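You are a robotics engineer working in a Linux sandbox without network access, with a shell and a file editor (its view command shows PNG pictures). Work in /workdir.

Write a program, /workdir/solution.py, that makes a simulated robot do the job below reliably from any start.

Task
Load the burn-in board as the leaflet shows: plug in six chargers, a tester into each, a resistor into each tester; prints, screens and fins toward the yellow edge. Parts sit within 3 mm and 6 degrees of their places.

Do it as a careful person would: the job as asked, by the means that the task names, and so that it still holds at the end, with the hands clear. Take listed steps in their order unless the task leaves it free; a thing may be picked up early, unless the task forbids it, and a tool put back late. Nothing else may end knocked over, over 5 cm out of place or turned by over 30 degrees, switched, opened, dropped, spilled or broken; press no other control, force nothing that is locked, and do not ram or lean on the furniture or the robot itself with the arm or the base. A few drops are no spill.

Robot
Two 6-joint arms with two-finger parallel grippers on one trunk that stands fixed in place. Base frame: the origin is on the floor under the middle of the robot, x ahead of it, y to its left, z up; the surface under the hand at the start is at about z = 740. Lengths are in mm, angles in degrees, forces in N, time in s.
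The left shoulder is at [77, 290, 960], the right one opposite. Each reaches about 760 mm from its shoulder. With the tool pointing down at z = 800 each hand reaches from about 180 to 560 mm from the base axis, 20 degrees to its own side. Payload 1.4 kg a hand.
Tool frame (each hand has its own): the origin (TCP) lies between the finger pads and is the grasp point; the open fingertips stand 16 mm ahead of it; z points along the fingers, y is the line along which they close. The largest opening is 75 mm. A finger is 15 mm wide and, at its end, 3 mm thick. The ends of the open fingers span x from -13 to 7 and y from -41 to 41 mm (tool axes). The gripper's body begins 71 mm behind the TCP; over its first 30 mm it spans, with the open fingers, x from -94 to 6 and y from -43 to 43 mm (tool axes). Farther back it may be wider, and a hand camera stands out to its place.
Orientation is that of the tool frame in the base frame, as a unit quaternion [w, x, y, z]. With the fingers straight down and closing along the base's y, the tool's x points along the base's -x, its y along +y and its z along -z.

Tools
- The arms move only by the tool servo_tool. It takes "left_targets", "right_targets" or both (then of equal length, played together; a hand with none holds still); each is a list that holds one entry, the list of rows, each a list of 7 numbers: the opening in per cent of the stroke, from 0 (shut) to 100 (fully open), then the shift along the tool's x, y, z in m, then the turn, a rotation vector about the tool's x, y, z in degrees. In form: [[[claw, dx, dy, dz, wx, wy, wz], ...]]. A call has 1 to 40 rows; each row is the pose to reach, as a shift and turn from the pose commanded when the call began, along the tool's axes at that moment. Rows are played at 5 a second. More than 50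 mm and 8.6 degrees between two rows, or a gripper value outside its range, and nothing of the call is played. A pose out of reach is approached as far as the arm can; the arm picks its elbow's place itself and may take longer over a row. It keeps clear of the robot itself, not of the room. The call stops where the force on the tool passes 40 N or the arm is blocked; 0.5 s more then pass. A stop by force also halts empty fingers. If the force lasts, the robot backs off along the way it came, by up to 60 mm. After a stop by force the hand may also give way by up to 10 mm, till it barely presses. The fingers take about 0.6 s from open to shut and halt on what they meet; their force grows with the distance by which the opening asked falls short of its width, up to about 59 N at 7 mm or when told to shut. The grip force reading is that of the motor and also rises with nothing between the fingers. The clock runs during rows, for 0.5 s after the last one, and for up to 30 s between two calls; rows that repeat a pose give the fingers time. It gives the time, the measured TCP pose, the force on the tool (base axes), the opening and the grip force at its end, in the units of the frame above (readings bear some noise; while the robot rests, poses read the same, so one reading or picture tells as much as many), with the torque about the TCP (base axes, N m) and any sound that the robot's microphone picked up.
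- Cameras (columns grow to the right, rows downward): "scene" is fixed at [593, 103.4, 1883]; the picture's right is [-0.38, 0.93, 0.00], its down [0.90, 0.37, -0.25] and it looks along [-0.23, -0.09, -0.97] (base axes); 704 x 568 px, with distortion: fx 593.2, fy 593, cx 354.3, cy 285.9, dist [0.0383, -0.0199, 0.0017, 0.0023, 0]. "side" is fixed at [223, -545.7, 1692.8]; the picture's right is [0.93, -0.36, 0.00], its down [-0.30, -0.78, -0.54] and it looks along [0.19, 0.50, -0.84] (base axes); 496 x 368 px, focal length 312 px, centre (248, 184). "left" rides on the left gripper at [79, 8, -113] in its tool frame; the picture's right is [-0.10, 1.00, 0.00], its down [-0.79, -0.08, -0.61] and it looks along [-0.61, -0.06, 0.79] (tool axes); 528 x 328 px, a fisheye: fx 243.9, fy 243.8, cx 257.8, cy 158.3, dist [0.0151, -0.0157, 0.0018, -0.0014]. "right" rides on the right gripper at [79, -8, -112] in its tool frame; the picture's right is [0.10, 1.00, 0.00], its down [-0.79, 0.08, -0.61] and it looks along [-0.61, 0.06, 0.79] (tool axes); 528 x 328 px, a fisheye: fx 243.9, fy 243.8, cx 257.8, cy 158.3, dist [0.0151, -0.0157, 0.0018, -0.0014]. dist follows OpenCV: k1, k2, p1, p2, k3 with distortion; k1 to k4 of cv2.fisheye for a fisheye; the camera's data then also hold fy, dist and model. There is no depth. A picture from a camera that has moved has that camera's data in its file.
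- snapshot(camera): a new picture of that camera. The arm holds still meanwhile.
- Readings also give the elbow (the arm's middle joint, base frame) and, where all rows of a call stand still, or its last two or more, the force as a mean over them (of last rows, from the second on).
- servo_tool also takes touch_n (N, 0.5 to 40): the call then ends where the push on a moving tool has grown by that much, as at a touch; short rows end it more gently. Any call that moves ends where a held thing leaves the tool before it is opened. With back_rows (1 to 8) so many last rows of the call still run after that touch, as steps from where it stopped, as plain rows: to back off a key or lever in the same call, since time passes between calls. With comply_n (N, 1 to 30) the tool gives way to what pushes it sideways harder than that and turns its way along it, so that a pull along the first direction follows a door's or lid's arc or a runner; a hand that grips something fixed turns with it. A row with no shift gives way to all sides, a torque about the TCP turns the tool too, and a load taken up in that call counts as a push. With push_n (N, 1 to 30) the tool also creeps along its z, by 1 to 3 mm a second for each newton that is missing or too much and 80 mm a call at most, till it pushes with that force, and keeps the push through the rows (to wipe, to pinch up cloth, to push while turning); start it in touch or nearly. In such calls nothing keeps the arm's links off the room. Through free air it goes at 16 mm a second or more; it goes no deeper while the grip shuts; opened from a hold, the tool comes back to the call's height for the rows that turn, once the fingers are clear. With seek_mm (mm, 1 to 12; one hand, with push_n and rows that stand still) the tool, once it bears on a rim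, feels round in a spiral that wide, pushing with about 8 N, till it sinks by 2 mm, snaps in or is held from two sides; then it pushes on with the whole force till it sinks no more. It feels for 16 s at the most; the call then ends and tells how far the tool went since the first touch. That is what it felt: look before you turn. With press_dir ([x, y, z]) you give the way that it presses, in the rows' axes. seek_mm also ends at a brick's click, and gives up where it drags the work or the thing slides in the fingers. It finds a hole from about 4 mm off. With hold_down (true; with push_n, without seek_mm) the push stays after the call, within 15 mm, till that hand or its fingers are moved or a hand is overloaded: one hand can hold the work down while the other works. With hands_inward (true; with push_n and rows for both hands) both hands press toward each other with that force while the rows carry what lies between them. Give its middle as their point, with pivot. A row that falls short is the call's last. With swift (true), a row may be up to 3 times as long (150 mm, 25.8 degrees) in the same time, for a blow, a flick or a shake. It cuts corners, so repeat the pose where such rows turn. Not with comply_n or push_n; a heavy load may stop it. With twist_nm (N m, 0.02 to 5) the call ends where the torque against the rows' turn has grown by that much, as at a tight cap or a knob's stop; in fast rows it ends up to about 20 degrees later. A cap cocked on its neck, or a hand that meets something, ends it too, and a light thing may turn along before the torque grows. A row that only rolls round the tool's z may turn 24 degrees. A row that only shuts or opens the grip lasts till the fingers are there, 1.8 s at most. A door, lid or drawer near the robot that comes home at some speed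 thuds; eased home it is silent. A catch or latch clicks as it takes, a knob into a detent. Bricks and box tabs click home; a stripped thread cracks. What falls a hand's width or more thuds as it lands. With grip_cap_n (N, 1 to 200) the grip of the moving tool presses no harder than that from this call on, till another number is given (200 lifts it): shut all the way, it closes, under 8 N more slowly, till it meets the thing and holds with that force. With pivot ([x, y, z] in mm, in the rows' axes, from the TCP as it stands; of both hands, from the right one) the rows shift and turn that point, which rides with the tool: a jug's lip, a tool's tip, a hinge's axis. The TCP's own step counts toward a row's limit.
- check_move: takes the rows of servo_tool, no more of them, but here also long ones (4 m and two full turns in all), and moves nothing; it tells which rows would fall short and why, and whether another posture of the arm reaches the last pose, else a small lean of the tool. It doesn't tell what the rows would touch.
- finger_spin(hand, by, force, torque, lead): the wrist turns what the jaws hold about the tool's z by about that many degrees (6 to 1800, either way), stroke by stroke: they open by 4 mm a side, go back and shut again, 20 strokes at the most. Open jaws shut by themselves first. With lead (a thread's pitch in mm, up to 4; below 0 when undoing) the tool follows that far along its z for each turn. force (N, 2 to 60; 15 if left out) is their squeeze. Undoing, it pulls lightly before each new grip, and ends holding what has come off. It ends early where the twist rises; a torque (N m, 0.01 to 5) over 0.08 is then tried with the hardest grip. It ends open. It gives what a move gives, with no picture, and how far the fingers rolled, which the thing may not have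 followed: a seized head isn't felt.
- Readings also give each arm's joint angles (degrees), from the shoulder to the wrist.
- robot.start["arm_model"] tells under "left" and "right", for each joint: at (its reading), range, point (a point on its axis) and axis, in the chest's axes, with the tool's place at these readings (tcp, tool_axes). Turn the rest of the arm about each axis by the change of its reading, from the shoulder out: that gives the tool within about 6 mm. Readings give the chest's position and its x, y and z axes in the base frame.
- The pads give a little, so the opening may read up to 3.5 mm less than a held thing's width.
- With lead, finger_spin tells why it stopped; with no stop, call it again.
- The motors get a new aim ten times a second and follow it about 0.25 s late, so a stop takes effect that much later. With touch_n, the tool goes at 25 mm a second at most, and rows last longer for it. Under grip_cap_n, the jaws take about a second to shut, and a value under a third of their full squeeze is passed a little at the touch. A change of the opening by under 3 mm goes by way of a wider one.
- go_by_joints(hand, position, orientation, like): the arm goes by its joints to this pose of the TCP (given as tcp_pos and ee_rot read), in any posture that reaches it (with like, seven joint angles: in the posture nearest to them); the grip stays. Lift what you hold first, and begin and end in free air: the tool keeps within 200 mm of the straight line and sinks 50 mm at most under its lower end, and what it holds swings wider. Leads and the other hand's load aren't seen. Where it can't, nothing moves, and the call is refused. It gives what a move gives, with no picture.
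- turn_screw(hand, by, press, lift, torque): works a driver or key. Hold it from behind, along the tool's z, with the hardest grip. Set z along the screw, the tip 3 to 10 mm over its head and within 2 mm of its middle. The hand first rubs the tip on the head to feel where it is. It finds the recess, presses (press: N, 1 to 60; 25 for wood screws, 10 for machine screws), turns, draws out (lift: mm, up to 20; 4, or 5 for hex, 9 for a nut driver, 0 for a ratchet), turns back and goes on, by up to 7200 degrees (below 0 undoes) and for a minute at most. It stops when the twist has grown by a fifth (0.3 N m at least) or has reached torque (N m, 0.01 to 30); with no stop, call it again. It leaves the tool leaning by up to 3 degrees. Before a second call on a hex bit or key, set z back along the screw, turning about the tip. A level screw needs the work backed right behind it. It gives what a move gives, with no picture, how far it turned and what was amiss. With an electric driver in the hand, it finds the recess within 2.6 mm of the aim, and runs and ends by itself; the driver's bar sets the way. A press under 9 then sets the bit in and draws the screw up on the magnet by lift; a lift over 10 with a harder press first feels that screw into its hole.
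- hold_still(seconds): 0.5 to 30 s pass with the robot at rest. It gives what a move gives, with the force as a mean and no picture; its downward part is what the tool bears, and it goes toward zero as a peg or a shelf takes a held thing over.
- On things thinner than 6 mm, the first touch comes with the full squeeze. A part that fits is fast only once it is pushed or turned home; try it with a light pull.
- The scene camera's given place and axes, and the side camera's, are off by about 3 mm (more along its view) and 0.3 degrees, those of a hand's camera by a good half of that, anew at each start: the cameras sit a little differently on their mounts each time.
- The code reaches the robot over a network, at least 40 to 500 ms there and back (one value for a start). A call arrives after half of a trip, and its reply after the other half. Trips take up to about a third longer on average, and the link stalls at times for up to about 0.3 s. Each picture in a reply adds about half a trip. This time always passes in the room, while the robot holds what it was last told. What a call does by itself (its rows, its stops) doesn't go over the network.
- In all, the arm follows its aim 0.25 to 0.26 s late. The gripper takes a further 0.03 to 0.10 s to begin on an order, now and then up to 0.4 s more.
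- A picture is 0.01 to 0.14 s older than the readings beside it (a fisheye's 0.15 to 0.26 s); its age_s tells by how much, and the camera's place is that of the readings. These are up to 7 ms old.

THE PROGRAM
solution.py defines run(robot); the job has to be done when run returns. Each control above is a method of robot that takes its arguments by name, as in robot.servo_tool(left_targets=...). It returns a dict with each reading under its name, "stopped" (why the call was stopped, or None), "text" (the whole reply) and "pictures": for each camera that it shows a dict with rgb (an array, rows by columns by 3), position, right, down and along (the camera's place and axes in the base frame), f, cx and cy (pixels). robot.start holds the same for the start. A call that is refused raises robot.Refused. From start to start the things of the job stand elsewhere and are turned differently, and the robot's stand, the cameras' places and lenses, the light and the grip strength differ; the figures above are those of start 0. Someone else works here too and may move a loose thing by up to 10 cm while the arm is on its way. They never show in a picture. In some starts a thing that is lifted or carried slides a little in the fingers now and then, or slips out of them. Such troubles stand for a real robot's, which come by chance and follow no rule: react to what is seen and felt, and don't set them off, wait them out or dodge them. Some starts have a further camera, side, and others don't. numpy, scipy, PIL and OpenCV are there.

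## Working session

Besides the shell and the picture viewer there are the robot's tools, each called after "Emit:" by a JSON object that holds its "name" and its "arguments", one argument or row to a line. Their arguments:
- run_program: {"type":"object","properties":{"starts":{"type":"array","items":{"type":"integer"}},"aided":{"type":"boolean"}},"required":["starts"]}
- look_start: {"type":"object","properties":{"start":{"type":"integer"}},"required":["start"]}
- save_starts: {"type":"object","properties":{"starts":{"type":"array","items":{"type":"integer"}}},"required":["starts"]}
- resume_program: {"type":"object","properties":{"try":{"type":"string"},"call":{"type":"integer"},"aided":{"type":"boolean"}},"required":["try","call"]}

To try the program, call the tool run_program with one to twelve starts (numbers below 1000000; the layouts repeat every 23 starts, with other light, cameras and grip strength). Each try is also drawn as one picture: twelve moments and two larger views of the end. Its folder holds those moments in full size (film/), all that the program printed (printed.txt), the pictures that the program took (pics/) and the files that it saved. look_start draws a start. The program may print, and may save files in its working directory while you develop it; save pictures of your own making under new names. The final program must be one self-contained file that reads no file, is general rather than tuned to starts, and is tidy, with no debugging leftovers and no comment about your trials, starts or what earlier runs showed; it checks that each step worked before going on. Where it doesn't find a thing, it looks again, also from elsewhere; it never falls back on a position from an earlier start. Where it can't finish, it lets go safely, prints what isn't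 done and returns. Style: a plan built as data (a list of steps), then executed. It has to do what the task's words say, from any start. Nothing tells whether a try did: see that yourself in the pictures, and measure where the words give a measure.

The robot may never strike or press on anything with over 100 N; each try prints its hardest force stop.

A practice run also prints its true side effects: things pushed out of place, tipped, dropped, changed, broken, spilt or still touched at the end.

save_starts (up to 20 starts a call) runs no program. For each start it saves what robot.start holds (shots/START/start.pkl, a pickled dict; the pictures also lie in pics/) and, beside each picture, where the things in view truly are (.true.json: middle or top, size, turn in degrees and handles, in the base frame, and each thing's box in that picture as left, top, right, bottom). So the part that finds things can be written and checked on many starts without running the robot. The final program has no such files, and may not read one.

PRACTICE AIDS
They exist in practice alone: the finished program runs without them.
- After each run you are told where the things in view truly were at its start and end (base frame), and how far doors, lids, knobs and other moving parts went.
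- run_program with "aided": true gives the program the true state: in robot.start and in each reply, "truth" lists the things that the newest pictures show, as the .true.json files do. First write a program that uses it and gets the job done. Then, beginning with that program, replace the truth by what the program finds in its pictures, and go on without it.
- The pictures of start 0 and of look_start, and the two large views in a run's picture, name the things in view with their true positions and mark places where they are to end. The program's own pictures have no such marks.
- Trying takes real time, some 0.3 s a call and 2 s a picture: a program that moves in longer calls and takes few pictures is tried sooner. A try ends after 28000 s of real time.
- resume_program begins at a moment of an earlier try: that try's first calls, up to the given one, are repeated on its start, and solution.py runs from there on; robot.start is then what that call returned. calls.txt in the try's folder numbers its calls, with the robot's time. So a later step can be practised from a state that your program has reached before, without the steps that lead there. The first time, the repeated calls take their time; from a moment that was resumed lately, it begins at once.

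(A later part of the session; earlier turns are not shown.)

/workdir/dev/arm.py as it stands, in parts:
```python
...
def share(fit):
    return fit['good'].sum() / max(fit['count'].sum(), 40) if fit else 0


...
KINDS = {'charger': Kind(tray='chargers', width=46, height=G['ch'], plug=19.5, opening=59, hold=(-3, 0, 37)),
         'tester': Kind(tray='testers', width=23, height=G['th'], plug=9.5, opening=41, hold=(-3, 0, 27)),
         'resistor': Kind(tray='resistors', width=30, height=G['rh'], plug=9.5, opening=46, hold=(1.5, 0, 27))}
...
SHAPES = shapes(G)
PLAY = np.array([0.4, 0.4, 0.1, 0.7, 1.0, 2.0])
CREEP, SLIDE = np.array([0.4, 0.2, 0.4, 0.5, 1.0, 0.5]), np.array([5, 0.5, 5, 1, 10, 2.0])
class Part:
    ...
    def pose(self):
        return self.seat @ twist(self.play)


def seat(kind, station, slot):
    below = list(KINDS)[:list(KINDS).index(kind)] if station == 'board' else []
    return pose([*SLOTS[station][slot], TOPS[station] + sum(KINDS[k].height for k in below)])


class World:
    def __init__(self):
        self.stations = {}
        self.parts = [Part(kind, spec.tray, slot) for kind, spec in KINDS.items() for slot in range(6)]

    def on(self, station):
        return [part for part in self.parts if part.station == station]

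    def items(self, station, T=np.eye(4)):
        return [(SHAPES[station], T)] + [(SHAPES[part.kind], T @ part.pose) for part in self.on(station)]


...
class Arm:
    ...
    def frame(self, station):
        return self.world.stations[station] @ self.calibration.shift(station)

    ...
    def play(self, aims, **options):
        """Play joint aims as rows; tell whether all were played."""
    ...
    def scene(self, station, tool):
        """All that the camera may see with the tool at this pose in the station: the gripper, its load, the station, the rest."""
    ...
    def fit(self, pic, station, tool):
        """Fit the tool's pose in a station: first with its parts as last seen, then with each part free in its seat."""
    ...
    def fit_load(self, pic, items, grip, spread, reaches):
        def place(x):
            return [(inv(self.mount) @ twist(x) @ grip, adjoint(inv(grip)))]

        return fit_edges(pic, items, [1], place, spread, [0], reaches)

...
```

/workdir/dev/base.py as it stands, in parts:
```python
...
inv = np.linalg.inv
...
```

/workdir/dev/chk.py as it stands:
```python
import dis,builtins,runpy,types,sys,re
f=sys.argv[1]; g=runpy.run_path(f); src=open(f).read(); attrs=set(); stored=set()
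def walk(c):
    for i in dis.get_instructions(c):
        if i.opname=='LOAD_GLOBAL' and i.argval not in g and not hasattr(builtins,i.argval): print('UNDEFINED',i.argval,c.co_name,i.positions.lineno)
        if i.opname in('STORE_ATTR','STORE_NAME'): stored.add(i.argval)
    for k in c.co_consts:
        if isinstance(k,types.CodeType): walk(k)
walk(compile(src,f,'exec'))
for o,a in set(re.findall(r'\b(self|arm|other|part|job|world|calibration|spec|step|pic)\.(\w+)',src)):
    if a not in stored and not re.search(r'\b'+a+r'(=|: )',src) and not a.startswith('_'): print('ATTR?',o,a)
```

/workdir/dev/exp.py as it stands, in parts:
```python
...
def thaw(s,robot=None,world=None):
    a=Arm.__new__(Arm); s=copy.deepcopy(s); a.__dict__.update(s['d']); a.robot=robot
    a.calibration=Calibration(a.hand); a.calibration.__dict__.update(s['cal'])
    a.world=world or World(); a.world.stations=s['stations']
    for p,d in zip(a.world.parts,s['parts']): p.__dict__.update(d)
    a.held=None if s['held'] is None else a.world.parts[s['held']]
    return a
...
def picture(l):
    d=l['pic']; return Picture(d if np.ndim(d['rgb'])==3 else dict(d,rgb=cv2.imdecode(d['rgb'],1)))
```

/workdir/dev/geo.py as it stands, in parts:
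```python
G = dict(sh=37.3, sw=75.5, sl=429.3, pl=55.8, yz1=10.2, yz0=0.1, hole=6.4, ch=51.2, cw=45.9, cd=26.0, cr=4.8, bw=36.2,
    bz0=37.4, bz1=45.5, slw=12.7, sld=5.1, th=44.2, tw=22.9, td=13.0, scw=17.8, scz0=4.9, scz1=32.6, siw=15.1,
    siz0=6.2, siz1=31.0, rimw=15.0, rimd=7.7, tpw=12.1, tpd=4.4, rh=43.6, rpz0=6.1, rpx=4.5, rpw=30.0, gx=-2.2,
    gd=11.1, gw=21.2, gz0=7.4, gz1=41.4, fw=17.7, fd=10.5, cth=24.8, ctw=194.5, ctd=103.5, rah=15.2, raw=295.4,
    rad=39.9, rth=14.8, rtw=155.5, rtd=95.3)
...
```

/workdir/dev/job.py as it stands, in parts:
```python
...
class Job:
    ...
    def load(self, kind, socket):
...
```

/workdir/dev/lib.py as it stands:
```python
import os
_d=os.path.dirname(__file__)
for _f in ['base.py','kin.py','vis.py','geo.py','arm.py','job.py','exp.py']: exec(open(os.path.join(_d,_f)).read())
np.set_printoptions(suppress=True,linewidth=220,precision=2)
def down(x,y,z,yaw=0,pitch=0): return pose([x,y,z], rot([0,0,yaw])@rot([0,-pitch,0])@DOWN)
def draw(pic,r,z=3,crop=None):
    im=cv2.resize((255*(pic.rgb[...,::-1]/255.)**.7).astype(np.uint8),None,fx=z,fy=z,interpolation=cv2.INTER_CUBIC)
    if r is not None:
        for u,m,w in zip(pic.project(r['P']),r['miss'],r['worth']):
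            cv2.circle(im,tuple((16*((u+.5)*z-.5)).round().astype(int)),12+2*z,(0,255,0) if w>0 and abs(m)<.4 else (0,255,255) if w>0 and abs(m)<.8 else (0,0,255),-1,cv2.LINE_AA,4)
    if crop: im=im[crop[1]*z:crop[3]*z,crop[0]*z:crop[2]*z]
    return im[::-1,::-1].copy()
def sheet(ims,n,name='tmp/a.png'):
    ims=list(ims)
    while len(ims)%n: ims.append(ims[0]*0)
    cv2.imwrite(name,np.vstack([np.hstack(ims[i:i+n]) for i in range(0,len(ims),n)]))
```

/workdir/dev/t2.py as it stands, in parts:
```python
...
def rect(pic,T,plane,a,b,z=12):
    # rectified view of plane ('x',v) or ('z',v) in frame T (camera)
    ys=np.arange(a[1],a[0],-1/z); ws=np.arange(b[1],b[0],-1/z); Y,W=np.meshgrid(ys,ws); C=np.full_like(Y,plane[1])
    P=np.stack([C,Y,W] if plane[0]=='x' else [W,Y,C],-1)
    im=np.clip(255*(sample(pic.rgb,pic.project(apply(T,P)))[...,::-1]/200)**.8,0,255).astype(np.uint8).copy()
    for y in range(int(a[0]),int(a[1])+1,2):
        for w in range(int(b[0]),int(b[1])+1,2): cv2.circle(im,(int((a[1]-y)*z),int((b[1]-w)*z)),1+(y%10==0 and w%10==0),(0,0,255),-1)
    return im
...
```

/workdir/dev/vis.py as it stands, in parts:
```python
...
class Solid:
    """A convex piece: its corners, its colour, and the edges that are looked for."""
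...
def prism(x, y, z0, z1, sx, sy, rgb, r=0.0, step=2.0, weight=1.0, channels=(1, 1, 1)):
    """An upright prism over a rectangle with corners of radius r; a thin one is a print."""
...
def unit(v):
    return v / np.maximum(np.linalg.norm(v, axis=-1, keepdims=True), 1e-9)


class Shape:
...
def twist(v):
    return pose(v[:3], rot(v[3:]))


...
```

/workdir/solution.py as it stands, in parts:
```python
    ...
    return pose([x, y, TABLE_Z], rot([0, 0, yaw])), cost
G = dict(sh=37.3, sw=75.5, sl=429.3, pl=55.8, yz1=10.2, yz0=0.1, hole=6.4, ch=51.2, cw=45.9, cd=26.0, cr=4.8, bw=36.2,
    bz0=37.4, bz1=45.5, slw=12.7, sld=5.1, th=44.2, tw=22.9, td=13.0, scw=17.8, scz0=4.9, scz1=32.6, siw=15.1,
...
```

View /workdir/tmp/a.png

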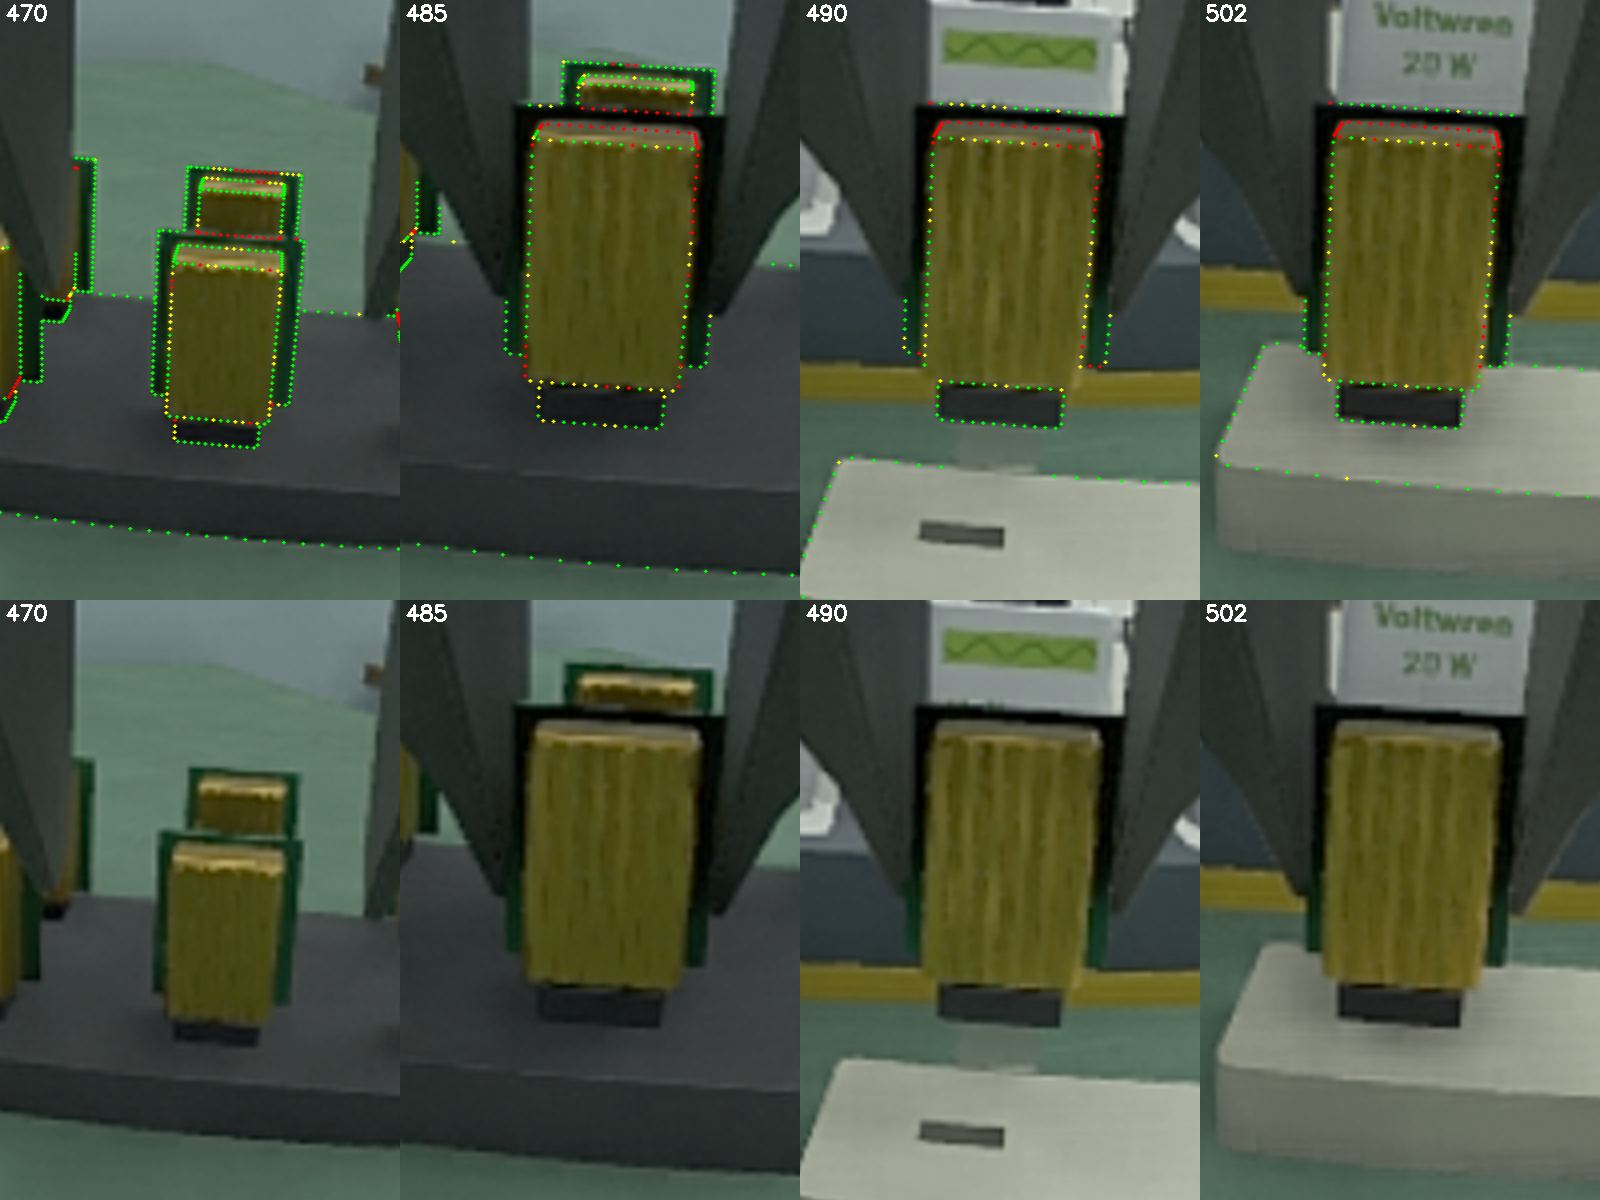

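```bash
cd /workdir && cat dev/g3.py; cat > dev/t3.py <<'EOF'
from lib import *
from t2 import rect
_,LK=pickle.load(open('runs/015_start1/log.pkl','rb')); ims=[]
def get(n): l=[l for l in LK if l['n']<=n][-1]; return l,thaw(l['state']),picture(l)
for kind in (0,1,2):
    c=[l for l in LK if l['state']['held'] is not None and l['state']['held']//6==kind and l['station']=='board']
    ns=sorted({l['n'] for l in c})
    for n in ns[1:3]:
        l,a,pic=get(n); ims.append(rect(pic,inv(a.mount)@a.load,('x',-2.25 if kind else 0),(-16,16),(-24,8)))
l,a,pic=get(490); ims.append(rect(pic,inv(l['tool']@twist(l['x'][:6])@a.mount)@pose([0,125,G['rah']]),('z',0),(-16,16),(-16,16)))
l=[l for l in LK if l['station']=='chargers' and l['state']['parts'][1]['station']=='board'][1]; a=thaw(l['state']); pic=picture(l)
ims.append(rect(pic,inv(l['tool']@twist(l['x'][:6])@a.mount)@pose([-31,0,G['cth']]),('z',0),(-16,16),(-16,16)))
sheet(ims,4)
EOF
python3 dev/t3.py
```

```text
from lib import *
import time
V=[]
for run,n in [('004',22),('005',999)]:
    LOG=pickle.load(open(f'runs/{run}_start0/log.pkl','rb'))
    S=[e for e in LOG if e[0]=='snap' and e[1] in SIDE][:n]
    if run=='005': S=S[:15]+S[-12:]
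    V+=S
W={'board':pose([591,-28,740]),'testers':pose([503,-76,740],rot([0,0,-2])),'chargers':pose([488.3,351,740],rot([0,0,-15])),'resistors':pose([455,-337,740],rot([0,0,12]))}
TOP={'testers':'rah','chargers':'cth','resistors':'rth'}
def scene(SH,G,C,e):
    h=e[1]; X=inv(read_pose(e[4],h))@cam_pose(e[3]['pictures'][h])
    items=[(gripper(e[4][h+'_grip_width']),inv(X))]; own={}
    for k,T in W.items():
        own[k]=[len(items)]; items.append((SH[k],inv(C)@T))
        if k!='board':
            for s in SLOTS[k]: own[k].append(len(items)); items.append((SH[k[:-1]],inv(C)@T@pose([*s,G[TOP[k]]])))
    return items,own
def fit(pic,items,want,reaches,ps=1):
    def place(x):
        Ci=inv(twist(x[:6])); o=[]
        for i,k in enumerate(want):
            T=Ci@items[k][1]; M=np.zeros((6,len(x)))
            if i: T=T@twist(x[6*i:6*i+6]); M[:,6*i:6*i+6]=np.eye(6)
            M[:,:6]=-adjoint(inv(T)); o.append((T,M))
        return o
    return fit_edges(pic,items,want,place,[8,8,8,3,3,3]+[.5*ps,.5*ps,.02,.1,.1,1.5*ps]*(len(want)-1),[0],reaches)
if __name__=='__main__':
    SH=shapes(G); out=[]; ims=[]
    for i,e in enumerate(V):
        pic=Picture(e[3]['pictures'][e[1]])
        for k in W:
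            c=apply(inv(pic.pose)@W[k],[0,0,40])
            if np.linalg.norm(c)>(300 if k=='board' else 270) or unit(c)[2]<.72 or not pic.inside(c[None])[0]: continue
            items,own=scene(SH,G,pic.pose,e); t=time.time()
            x=untwist(fit_colours(pic,items,own[k],[0],items[0][1][:3,3],[8,8,8,5,5,5])); C=pic.pose@twist(x); t1=time.time()
            items,own=scene(SH,G,C,e); r=fit(pic,items,own[k],(5,3,2),.3)
            if r is None: continue
            C=C@twist(r['x'][:6]); TT=C@items[0][1]; M=read_pose(e[4],e[1]); print(i,e[1][0],k[:3],'dp',(TT-M)[:3,3].round(1),'dw',rotvec(TT[:3,:3]@M[:3,:3].T).round(1),'tool',untwist(inv(M)@TT).round(1),'dq',(ik(e[1],TT)-ik(e[1],M)).round(1) if ik(e[1],TT) is not None else 0,r['good'].sum(),r['count'].sum())
            out.append((i,k,C)); ims.append(draw(pic,r,1))
    pickle.dump(out,open('tmp/ba0.pkl','wb')); sheet(ims[:24],4)
```

View /workdir/tmp/a.png

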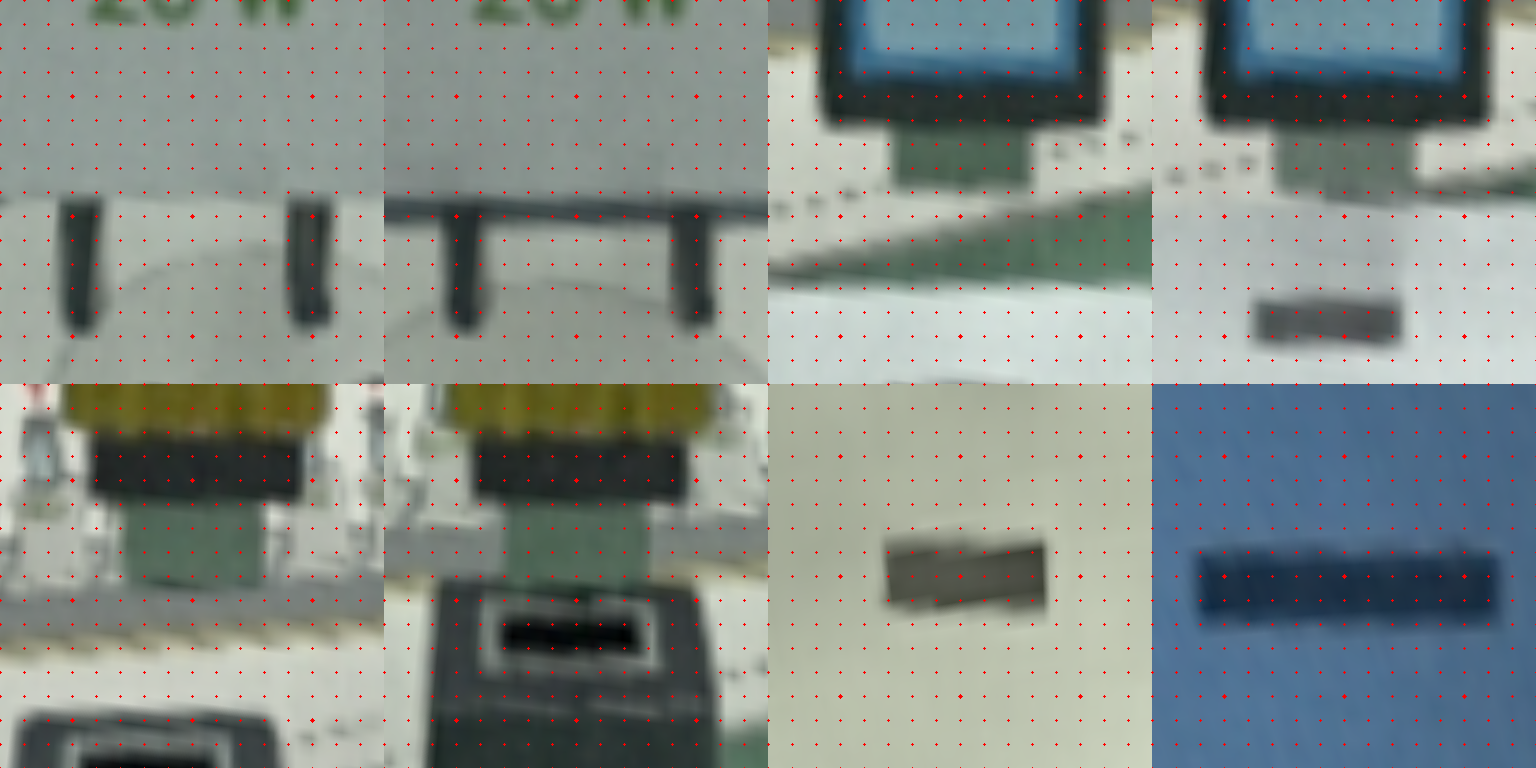

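```bash
cd /workdir && grep -e "^0 " -e "#.* 0 " runs/008_start0/printed.txt | cut -c1-140 | head -14; cat > dev/geo.py <<'EOF'
G = dict(sh=37.3, sw=75.5, sl=429.3, pl=55.8, yz1=10.2, yz0=0.1, hole=6.4, ch=51.2, cw=45.9, cd=26.0, cr=4.8, bw=36.2,
    bz0=37.4, bz1=45.5, slw=12.7, sld=5.1, th=44.2, tw=22.9, td=13.0, scw=17.8, scz0=4.9, scz1=32.6, siw=15.1,
    siz0=6.2, siz1=31.0, rimw=15.0, rimd=7.7, tpw=12.1, tpd=4.4, rh=43.6, rpz0=6.1, rpx=4.5, rpw=30.0, gx=-2.2,
    gd=11.1, gw=21.8, gz0=7.4, gz1=41.4, fw=17.7, fd=10.5, cth=24.8, ctw=194.5, ctd=103.5, rah=15.2, raw=295.4,
    rad=39.9, rth=14.8, rtw=155.5, rtd=95.3, pin=19.0, pind=3.8, usb=8.0, usr=9.0, usw=12.0, rsw=13.4, rsd=5.8, csw=25.0, csd=6.0,
    zcb=37.3, zct=24.8, ztb=89.1, ztt=15.2, zrb=133.5, zrt=15.2, zrr=14.8)
def shapes(G):
    g = type('g', (), G)
    ys = 175 - 70 * np.arange(6)
    S = {}
    S['board'] = Shape([prism(0, 0, 0, g.sh, g.sw, g.sl, (44, 51, 58), step=8, weight=0.7),
                 prism(-g.sw/2 - 0.05, 0, g.yz0, g.yz1, 0.1, g.sl, (100, 85, 14), step=6)]
                + [prism(0, y, g.sh, g.sh + 0.05, g.pl, g.pl, (150, 153, 147), r=3, step=4) for y in ys]
                + [prism(0, y + d, g.sh, g.sh + 0.1, g.hole, g.hole, (25, 25, 25), r=g.hole/2-0.01) for y in ys for d in (-9.5, 9.5)])
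    S['charger'] = Shape([prism(0, 0, 0, g.ch, g.cd, g.cw, (170, 175, 176), r=g.cr),
                 prism(-g.cd/2 - 0.05, 0, g.bz0, g.bz1, 0.1, g.bw, (125, 160, 50), step=1.5),
                 prism(0, 0, g.ch, g.ch + 0.05, g.sld, g.slw, (60, 60, 60))]
                + [prism(0, d, -g.pin, 0, g.pind, g.pind, (45, 50, 50), r=g.pind/2-0.01, weight=0.7) for d in (-9.5, 9.5)])
    S['tester'] = Shape([prism(0, 0, 0, g.th, g.td, g.tw, (36, 39, 42)),
                 prism(-g.td/2 - 0.05, 0, g.scz0, g.scz1, 0.1, g.scw, (50, 100, 140), step=1.5, channels=(-5, 0, 1)),
                 prism(-g.td/2 - 0.1, 0, g.siz0, g.siz1, 0.1, g.siw, (125, 165, 185), step=1.5, channels=(1, 0, -0.15)),
                 prism(0, 0, g.th, g.th + 0.05, g.rimd, g.rimw, (110, 115, 115), step=1.5),
                 prism(0, 0, g.th, g.th + 0.1, g.tpd, g.tpw, (8, 8, 8), step=1.5),
                 prism(0, 0, -g.usb, 0, 4.5, g.usw, (85, 105, 90), weight=0.7)])
    S['resistor'] = Shape([prism(g.gx, 0, g.gz0, g.gz1, g.gd, g.gw, (95, 80, 24), step=1.5),
                 prism(g.rpx, 0, g.rpz0, g.rh, 1.6, g.rpw, (10, 34, 18), step=1.5),
                 prism(0, 0, 0, g.gz0, g.fd, g.fw, (18, 19, 20), step=1.5),
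                 prism(0, 0, -g.usr, 0, 4.5, g.usw, (85, 105, 90), weight=0.7)])
    S['chargers'] = Shape([prism(0, 0, 0, g.cth, g.ctd, g.ctw, (32, 54, 84), step=4)]
                + [prism(x, y, g.cth, g.cth + 0.05, g.csd, g.csw, (12, 24, 40)) for x, y in SLOTS['chargers']])
    S['testers'] = Shape([prism(0, 0, 0, g.rah, g.rad, g.raw, (135, 136, 118), step=4)]
                + [prism(x, y, g.rah, g.rah + 0.05, g.rsd, g.rsw, (52, 52, 42), step=1.5) for x, y in SLOTS['testers']])
    S['resistors'] = Shape([prism(0, 0, 0, g.rth, g.rtd, g.rtw, (36, 37, 38), step=4)])
    return S
SEAT_KEY = {('charger', 'board'): 'zcb', ('charger', 'chargers'): 'zct', ('tester', 'board'): 'ztb', ('tester', 'testers'): 'ztt',
            ('resistor', 'board'): 'zrb', ('resistor', 'testers'): 'zrt', ('resistor', 'resistors'): 'zrr'}
SLOTS = {'board': [(0, 175 - 70 * k) for k in range(6)],
         'chargers': [(x, y) for x in (-31, 31) for y in (68, 0, -68)],
         'testers': [(0, 125 - 50 * k) for k in range(6)],
         'resistors': [(x, y) for x in (-29, 29) for y in (55, 0, -55)]}
def gripper(width):
    """The fingers and the rail that they ride on, in the tool's frame."""
    grey = (42, 43, 43)
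    pieces = [([(4, 0, 17), (-4, 0, 16.3), (-8.6, 0, 11), (-24.5, 0, -11), (8, 0, -11), (6, 2.7, 15), (6, 8.2, -11)],
               [(1, 0), (2, 3), (5, 6)]),
              ([(-24.5, 0, -11), (8, 0, -11), (6, 8.2, -11), (6, 29, -58), (-62, 0, -68), (12, 0, -68), (-62, 20, -68)], [])]
    solids = [Solid([(x, y, z) for x in (-60, 10) for y in (-45, 45) for z in (-60, -90)], grey)]
    for side in (-1, 1):
        for corners, lines in pieces:
            c = (np.array(corners, float) + [0, width / 2, 0]) * [1, side, 1]
            edges = [np.r_[c[a] + t * (c[b] - c[a]), unit(c[b] - c[a]), 1, 0, 0, 1, 0, 0, 0, 1, 1, 1, 1]
                     for a, b in lines for t in np.linspace(0.1, 0.9, int(np.linalg.norm(c[b] - c[a]) / 1.5))]
            solids.append(Solid(c, grey, edges))
    return Shape(solids)
EOF
python3 - <<'EOF'
a=open('/workdir/dev/arm.py').read()
i=a.index("    below = list(KINDS)"); j=a.index("class World")
a=a[:i]+"    return pose([*SLOTS[station][slot], G[SEAT_KEY[kind, station]]])\n\n\n"+a[j:]
a=a.replace("max(fit['count'].sum(), 40)","max(fit['count'].sum(), 20)")
open('/workdir/dev/arm.py','w').write(a)
EOF
cat > dev/ba.py <<'EOF'
from lib import *
import lib,sys
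L=[]
for run in sys.argv[1:]:
    _,LK=pickle.load(open(f'runs/{run}/log.pkl','rb')); d={l['n']:l for l in LK if l['share']>.7 and l['state']['held'] is None or l['share']>.7 and l['n']%3==0}
    L+=list(d.values())
print(len(L)); keys=[k for k in G]; G0=dict(G)
for it in range(3):
    S=shapes(G); SHAPES.update(S); D={k:np.zeros((len(S[k].edges),3,len(keys))) for k in S}
    for i,k in enumerate(keys):
        S2=shapes(dict(G,**{k:G[k]+1e-4}))
        for n in S: D[n][:,:,i]=(S2[n].edges[:,:3]-S[n].edges[:,:3])/1e-4
    A=np.eye(len(keys))/1.0; b=np.array([G0[k]-G[k] for k in keys]); sh={}
    for l in L:
        a=thaw(l['state']); pic=picture(l); st=l['station']; parts=a.world.on(st)
        for p in parts:
            s=seat(p.kind,st,p.slot); p.free=abs(p.seat[2,3]+p.play[2]-s[2,3])>3
            if p.free: p.spread=PLAY+[0,0,2,0,0,0]
            else: p.seat=s; p.spread=PLAY*[.5,.5,.3,.5,.5,1]; p.play[2]=0
        tool=l['tool']@twist(l['x'][:6]); r=a.fit(pic,st,tool); first=2 if a.held else 1
        if share(r)<.7 or r['count'].sum()<60: continue
        jobs=[(r,[(first,st,np.eye(4),None)]+[(first+1+i,p.kind,p.seat,None if p.free else SEAT_KEY[p.kind,st]) for i,p in enumerate(parts)],inv(tool@a.mount))]
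        if a.held:
            f=a.fit_load(pic,a.scene(st,tool),a.grip,CREEP*[3,1,3,1,.7,1],(1.5,1.5))
            if f: jobs.append((f,[(1,a.held.kind,a.load,None)],inv(a.mount)))
        for r,its,C in jobs:
            JG=np.zeros((len(r['miss']),len(keys)))
            for m,(k,name,T,key) in enumerate(its):
                g=r['e']['item']==k; s=r['slope'][g]@(C@T)[:3,:3]
                JG[g]=np.einsum('nc,nck->nk',s,D[name][r['e']['id'][g]])
                if key: JG[g,keys.index(key)]+=s[:,2]
                if r['count'][m]>25: sh.setdefault((name,'held' if k==1 and a.held else st),[]).append(r['good'][m]/r['count'][m])
            w=r['w']*.1; J=r['J']; Hi=inv(r['H']*.1); B=(JG.T*w)@J
            A+=(JG.T*w)@JG-B@Hi@B.T; b+=(JG.T*w)@r['miss']
    d=np.linalg.solve(A,b); sd=np.sqrt(np.diag(inv(A)))
    for k,v in zip(keys,d): G[k]+=1.3*v
    print({k:np.percentile(v,[5,50]).round(2).tolist() for k,v in sh.items()})
    print(' '.join(f'{k}={G[k]:.2f}({G[k]-G0[k]:+.1f})' for k in keys if abs(G[k]-G0[k])>.12),flush=True)
print('G = dict('+', '.join(f'{k}={G[k]:.1f}' for k in keys)+')',file=open('tmp/G.txt','w'))
EOF
time python3 dev/ba.py 015_start0 015_start1
```

```text
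#4 0 [-0.2  0.1 12.4 -0.1 -0.1 -0.1] F [-0.5  0.2  8.9] lag [-0.1  2.8  1.9 -3.2  0.3  0. ] w 45.4 
#44 0 [ 1.2  0.2 11.  -0.  -0.4 -0.1] F [ 0.7 -0.4  7.5] lag [-0.   2.6  1.7 -2.4 -0.8 -0.6] w 23.1 
#54 0 [ 1.5 -0.3 10.2 -0.2 -0.8 -0.1] F [-7.7  3.4  7.3] lag [ 0.   2.9  1.  -1.5 -0.5 -0.4] w 23.1 
#64 0 [ 1.3 -0.1 12.1 -0.1 -0.5 -0. ] F [0.  0.5 8.3] lag [-0.   2.7  1.9 -2.4 -0.  -0.4] w 23.1 
#74 0 [ 1.2 -0.2 12.2 -0.1 -0.4 -0. ] F [-0.5 -0.3  8.6] lag [-0.   2.8  1.7 -2.3 -0.5 -0.5] w 23.1 
#84 0 [ 1.3 -0.2 11.5 -0.1 -0.9 -0. ] F [-0.7  0.   8.5] lag [ 0.   2.9  1.3 -1.8  0.2 -0.6] w 23.1 
#94 0 [ 1.7 -0.5 10.4 -0.3 -0.9 -0.1] F [ 2.2 -2.8  9.8] lag [ 0.   2.8  1.2 -1.5 -0.2 -0.5] w 23.1 
#104 0 [ 6.8 -2.5 15.  -0.5 -2.7  0.1] F [ 0.7 -1.5  8.7] lag [-0.   2.6  1.8 -0.9  1.  -0.3] w 23.1 
#114 0 [ 1.4 -0.6 11.9 -0.2 -0.6 -0. ] F [1.6 0.  8.4] lag [ 0.1  2.8  1.4 -1.9 -0.2 -0.6] w 23.1 
#124 0 [ 1.6 -0.4 11.6 -0.2 -0.7  0. ] F [ 1.4 -0.1  8.6] lag [ 0.1  2.8  1.5 -2.1 -0.2 -0.5] w 23.1 
#134 0 [ 1.7 -0.5 11.4 -0.2 -0.6 -0. ] F [-0.4  0.2  8.9] lag [ 0.1  2.7  1.5 -1.9 -0.1 -0.5] w 23.1 
239
{('resistor', 'resistors'): [0.7, 0.85], ('board', 'board'): [0.96, 0.99], ('charger', 'chargers'): [0.72, 0.96], ('charger', 'held'): [0.77, 0.88], ('charger', 'board'): [0.85, 0.95], ('chargers', 'chargers'): [0.77, 0.93], ('testers', 'testers'): [0.61, 0.88], ('tester', 'testers'): [0.75, 0.86], ('tester', 'held'): [0.82, 0.85], ('tester', 'board'): [0.77, 0.85], ('resistor', 'held'): [0.76, 0.89], ('resistor', 'testers'): [0.82, 0.86], ('resistor', 'board'): [0.7, 0.82], ('resistors', 'resistors'): [0.98, 0.98]}
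sh=37.12(-0.2) sl=429.58(+0.3) pl=55.93(+0.1) yz1=10.06(-0.1) yz0=-0.11(-0.2) hole=6.19(-0.2) ch=51.45(+0.2) bw=36.03(-0.2) bz0=37.70(+0.3) bz1=45.77(+0.3) tw=23.14(+0.2) td=12.86(-0.1) scw=17.96(+0.2) scz1=32.76(+0.2) siz0=6.48(+0.3) rimd=7.88(+0.2) tpd=4.08(-0.3) rpx=4.37(-0.1) rpw=29.86(-0.1) gd=11.50(+0.4) gw=21.47(-0.3) gz0=7.53(+0.1) fd=10.71(+0.2) cth=24.38(-0.4) ctw=195.86(+1.4) ctd=102.96(-0.5) rah=13.70(-1.5) raw=295.88(+0.5) rtw=155.64(+0.1) rtd=94.90(-0.4) pin=18.67(-0.3) usr=8.86(-0.1) usw=12.17(+0.2) rsw=13.64(+0.2) rsd=5.94(+0.1) csw=25.96(+1.0) csd=6.38(+0.4) zcb=37.43(+0.1) zct=25.01(+0.2) ztt=13.74(-1.5) zrb=134.26(+0.8) zrt=14.24(-1.0)
{('resistor', 'resistors'): [0.66, 0.87], ('board', 'board'): [0.97, 0.99], ('charger', 'chargers'): [0.73, 0.97], ('charger', 'held'): [0.78, 0.88], ('charger', 'board'): [0.85, 0.95], ('chargers', 'chargers'): [0.95, 0.98], ('testers', 'testers'): [0.87, 0.98], ('tester', 'testers'): [0.75, 0.87], ('tester', 'held'): [0.81, 0.83], ('tester', 'board'): [0.76, 0.86], ('resistor', 'held'): [0.8, 0.94], ('resistor', 'testers'): [0.86, 0.9], ('resistor', 'board'): [0.76, 0.82], ('resistors', 'resistors'): [0.98, 0.99]}
sh=37.07(-0.2) sw=75.37(-0.1) sl=429.52(+0.2) pl=55.93(+0.1) yz1=10.01(-0.2) yz0=-0.13(-0.2) hole=6.21(-0.2) ch=51.43(+0.2) bw=36.03(-0.2) bz0=37.69(+0.3) bz1=45.76(+0.3) tw=23.19(+0.3) td=12.85(-0.1) scw=17.96(+0.2) scz1=32.75(+0.1) siz0=6.44(+0.2) rimd=8.00(+0.3) tpd=3.76(-0.6) rpx=4.33(-0.2) rpw=29.87(-0.1) gd=11.56(+0.5) gw=21.41(-0.4) gz0=7.56(+0.2) fd=10.77(+0.3) cth=24.31(-0.5) ctw=195.76(+1.3) ctd=103.17(-0.3) rah=13.70(-1.5) raw=295.86(+0.5) rtw=155.70(+0.2) rtd=94.95(-0.4) pin=18.56(-0.4) usw=12.13(+0.1) rsw=13.64(+0.2) rsd=5.93(+0.1) csw=25.81(+0.8) csd=6.34(+0.3) ztt=13.74(-1.5) zrb=134.12(+0.6) zrt=14.21(-1.0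)
{('resistor', 'resistors'): [0.67, 0.87], ('board', 'board'): [0.97, 0.99], ('charger', 'chargers'): [0.73, 0.97], ('charger', 'held'): [0.78, 0.87], ('charger', 'board'): [0.85, 0.95], ('chargers', 'chargers'): [0.95, 0.98], ('testers', 'testers'): [0.87, 0.98], ('tester', 'testers'): [0.76, 0.87], ('tester', 'held'): [0.79, 0.82], ('tester', 'board'): [0.76, 0.87], ('resistor', 'held'): [0.81, 0.94], ('resistor', 'testers'): [0.85, 0.9], ('resistor', 'board'): [0.76, 0.82], ('resistors', 'resistors'): [0.98, 0.99]}
sh=37.07(-0.2) sw=75.36(-0.1) sl=429.51(+0.2) pl=55.93(+0.1) yz1=10.01(-0.2) yz0=-0.13(-0.2) hole=6.21(-0.2) ch=51.43(+0.2) bw=36.03(-0.2) bz0=37.69(+0.3) bz1=45.76(+0.3) th=44.06(-0.1) tw=23.21(+0.3) td=12.85(-0.2) scw=17.96(+0.2) scz1=32.74(+0.1) siz0=6.44(+0.2) rimd=8.13(+0.4) tpd=3.65(-0.7) rpx=4.32(-0.2) rpw=29.87(-0.1) gd=11.57(+0.5) gw=21.39(-0.4) gz0=7.57(+0.2) fd=10.78(+0.3) cth=24.29(-0.5) ctw=195.78(+1.3) ctd=103.22(-0.3) rah=13.69(-1.5) raw=295.86(+0.5) rtw=155.69(+0.2) rtd=94.94(-0.4) pin=18.54(-0.5) usw=12.13(+0.1) rsw=13.64(+0.2) rsd=5.93(+0.1) csw=25.81(+0.8) csd=6.35(+0.3) ztt=13.73(-1.5) zrb=134.12(+0.6) zrt=14.21(-1.0)
real	2m24.169s
user	3m50.262s
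sys	0m0.682s
```

```bash
cd /workdir; ls dev runs tmp | head -150; wc -l dev/*.py; cat dev/mk.sh; cat dev/base.py dev/kin.py
```

```text
dev:
arm.py
ba.py
base.py
c.py
c2.py
c3.py
chk.py
e1.py
e2.py
e3.py
e4.py
e5.py
e6.py
e7.py
e8.py
e9.py
exp.py
f1.py
f10.py
f2.py
f3.py
f4.py
f5.py
f6.py
f7.py
f8.py
f9.py
full.py
g1.py
g2.py
g3.py
g4.py
g5.py
geo.py
job.py
k1.py
k2.py
k3.py
kin.py
lib.py
m.py
m2.py
mk.sh
p1.py
plot.py
s1.py
s2.py
t1.py
t2.py
t3.py
v.py
vis.py

runs:
003_start10
004_start0
005_start0
006_start0
007_start0
008_start0
009_start0
010_start0
010_start1
011_start0
011_start1
012_start0
012_start1
012_start2
012_start3
013_start0
013_start1
013_start2
014_start0
014_start2
015_start0
015_start1
015_start2

tmp:
G.pkl
G.txt
a.png
b.png
ba0.pkl
ba1.pkl
c.png
l8
lay.txt
lay_all.txt
sweep.pkl
  368 dev/arm.py
   39 dev/ba.py
   42 dev/base.py
    9 dev/c.py
   13 dev/c2.py
   21 dev/c3.py
   11 dev/chk.py
   16 dev/e1.py
   20 dev/e2.py
   28 dev/e3.py
   11 dev/e4.py
   17 dev/e5.py
   13 dev/e6.py
   14 dev/e7.py
   21 dev/e8.py
   11 dev/e9.py
   53 dev/exp.py
   12 dev/f1.py
   17 dev/f10.py
   24 dev/f2.py
   10 dev/f3.py
   21 dev/f4.py
   16 dev/f5.py
   14 dev/f6.py
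    9 dev/f7.py
   16 dev/f8.py
    8 dev/f9.py
    4 dev/full.py
   15 dev/g1.py
   17 dev/g2.py
   41 dev/g3.py
   33 dev/g4.py
   11 dev/g5.py
   54 dev/geo.py
  238 dev/job.py
   32 dev/k1.py
   26 dev/k2.py
    9 dev/k3.py
   28 dev/kin.py
   16 dev/lib.py
   16 dev/m.py
   14 dev/m2.py
    8 dev/p1.py
    9 dev/plot.py
   16 dev/s1.py
   21 dev/s2.py
    8 dev/t1.py
   25 dev/t2.py
   13 dev/t3.py
   13 dev/v.py
  307 dev/vis.py
 1828 total
cd /workdir; cat dev/base.py dev/kin.py dev/vis.py dev/geo.py dev/arm.py dev/job.py dev/exp.py dev/$1.py > solution.py; python3 dev/chk.py solution.py
import pickle
import numpy as np, cv2
from scipy.spatial.transform import Rotation as Rot

DOWN = np.diag([-1.0, 1.0, -1.0])
def rot(v): return Rot.from_rotvec(np.radians(v)).as_matrix()
def rotvec(R): return np.degrees(Rot.from_matrix(R).as_rotvec())
def pose(p=(0,0,0), R=None):
    T = np.eye(4); T[:3,3] = p
    if R is not None: T[:3,:3] = R
    return T
inv = np.linalg.inv
def apply(T, P): return np.asarray(P, float) @ T[:3,:3].T + T[:3,3]
def read_pose(r, hand):
    w,x,y,z = r[hand+'_ee_rot']
    return pose(r[hand+'_tcp_pos'], Rot.from_quat([x,y,z,w]).as_matrix())
def cam_pose(pic):
    R = np.array([pic['right'], pic['down'], pic['along']], float).T
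    u,_,vt = np.linalg.svd(R)
    return pose(pic['position'], u@vt)
def project(pic, P):
    P = np.asarray(P, float); x,y,z = P[...,0],P[...,1],P[...,2]
    k = list(pic.get('dist', [0]*5))
    if pic.get('model') == 'fisheye':
        r = np.hypot(x,y)+1e-9; t = np.arctan2(r,z); t2=t*t
        s = t*(1+t2*(k[0]+t2*(k[1]+t2*(k[2]+t2*k[3]))))/r
        u,v = x*s, y*s
    else:
        a,b = x/z,y/z; r2=a*a+b*b; s=1+r2*(k[0]+r2*(k[1]+r2*k[4]))
        u=a*s+2*k[2]*a*b+k[3]*(r2+2*a*a); v=b*s+k[2]*(r2+2*b*b)+2*k[3]*a*b
    return np.stack([pic['f']*u+pic['cx'], pic.get('fy',pic['f'])*v+pic['cy']],-1)
def rays(pic, uv):
    uv=np.asarray(uv,float).reshape(-1,1,2)
    K=np.array([[pic['f'],0,pic['cx']],[0,pic.get('fy',pic['f']),pic['cy']],[0,0,1.]])
    d=np.array(pic.get('dist',[0]*5),float)
    n=(cv2.fisheye.undistortPoints(uv,K,d) if pic.get('model')=='fisheye' else cv2.undistortPoints(uv,K,d)).reshape(-1,2)
    n=np.c_[n,np.ones(len(n))]
    return n/np.linalg.norm(n,axis=1,keepdims=True)
def on_plane(pic, uv, z, T=None):
    T = cam_pose(pic) if T is None else T
    d = rays(pic,uv)@T[:3,:3].T
    return T[:3,3]+d*((z-T[2,3])/d[:,2])[:,None]
SIDE = {'left': 1.0, 'right': -1.0}
AXES = np.array([[0,0,1],[0,1,0],[0,1,0],[0,1,0],[0,0,1],[1,0,0]], float)
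POINTS = np.array([[0,0,0],[20,0,0],[20,0,264],[265,0,324],[339,0,324],[339,0,324]], float)
TOOL0 = pose([505.3,0,280], np.array([[0,0,1],[0,1,0],[-1,0,0]], float))
QLO = np.array([-140,-85,-88,-88,-88,-118.]); QHI = np.array([140,115,85,88,88,118.])
def shoulder(hand): return np.array([60, 300*SIDE[hand], 960.])
def fk(hand, q, jac=False):
    T = pose(shoulder(hand)); ax=[]; pt=[]
    for w,p,a in zip(AXES,POINTS,q):
        ax.append(T[:3,:3]@w); pt.append(apply(T,p))
        R = rot(w*a); T = T@pose(p-R@p,R)
    T = T@TOOL0
    if not jac: return T
    ax=np.array(ax)
    return T, np.vstack([np.cross(ax, T[:3,3]-np.array(pt)).T, ax.T])
def ik(hand, T):
    W = apply(T,[-44,0,-166.3])-shoulder(hand)
    q1 = np.degrees(np.arctan2(W[1],W[0]))
    phi,q5,q6 = Rot.from_matrix(rot([0,0,-q1])@T[:3,:3]@TOOL0[:3,:3].T).as_euler('YZX',degrees=True)
    r = np.hypot(W[0],W[1])-20-74*np.cos(np.radians(phi)); z = W[2]+74*np.sin(np.radians(phi))
    a,b,d = 264.,np.hypot(245,60),np.hypot(r,z)
    if not abs(a-b) < d < a+b: return None
    q2 = np.degrees(np.arctan2(r,z)-np.arccos((a*a+d*d-b*b)/(2*a*d)))
    q3 = 180-np.degrees(np.arccos((a*a+b*b-d*d)/(2*a*b))+np.arctan2(245,60))
    return np.array([q1,q2,q3,phi-q2-q3,q5,q6])
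def read_q(r, hand):
    a = r[hand+'_joint angles']; s = SIDE[hand]
    return np.array([-s*a[0],a[1],a[3]-90,a[4],s*(a[5]-90),-s*a[6]])
```

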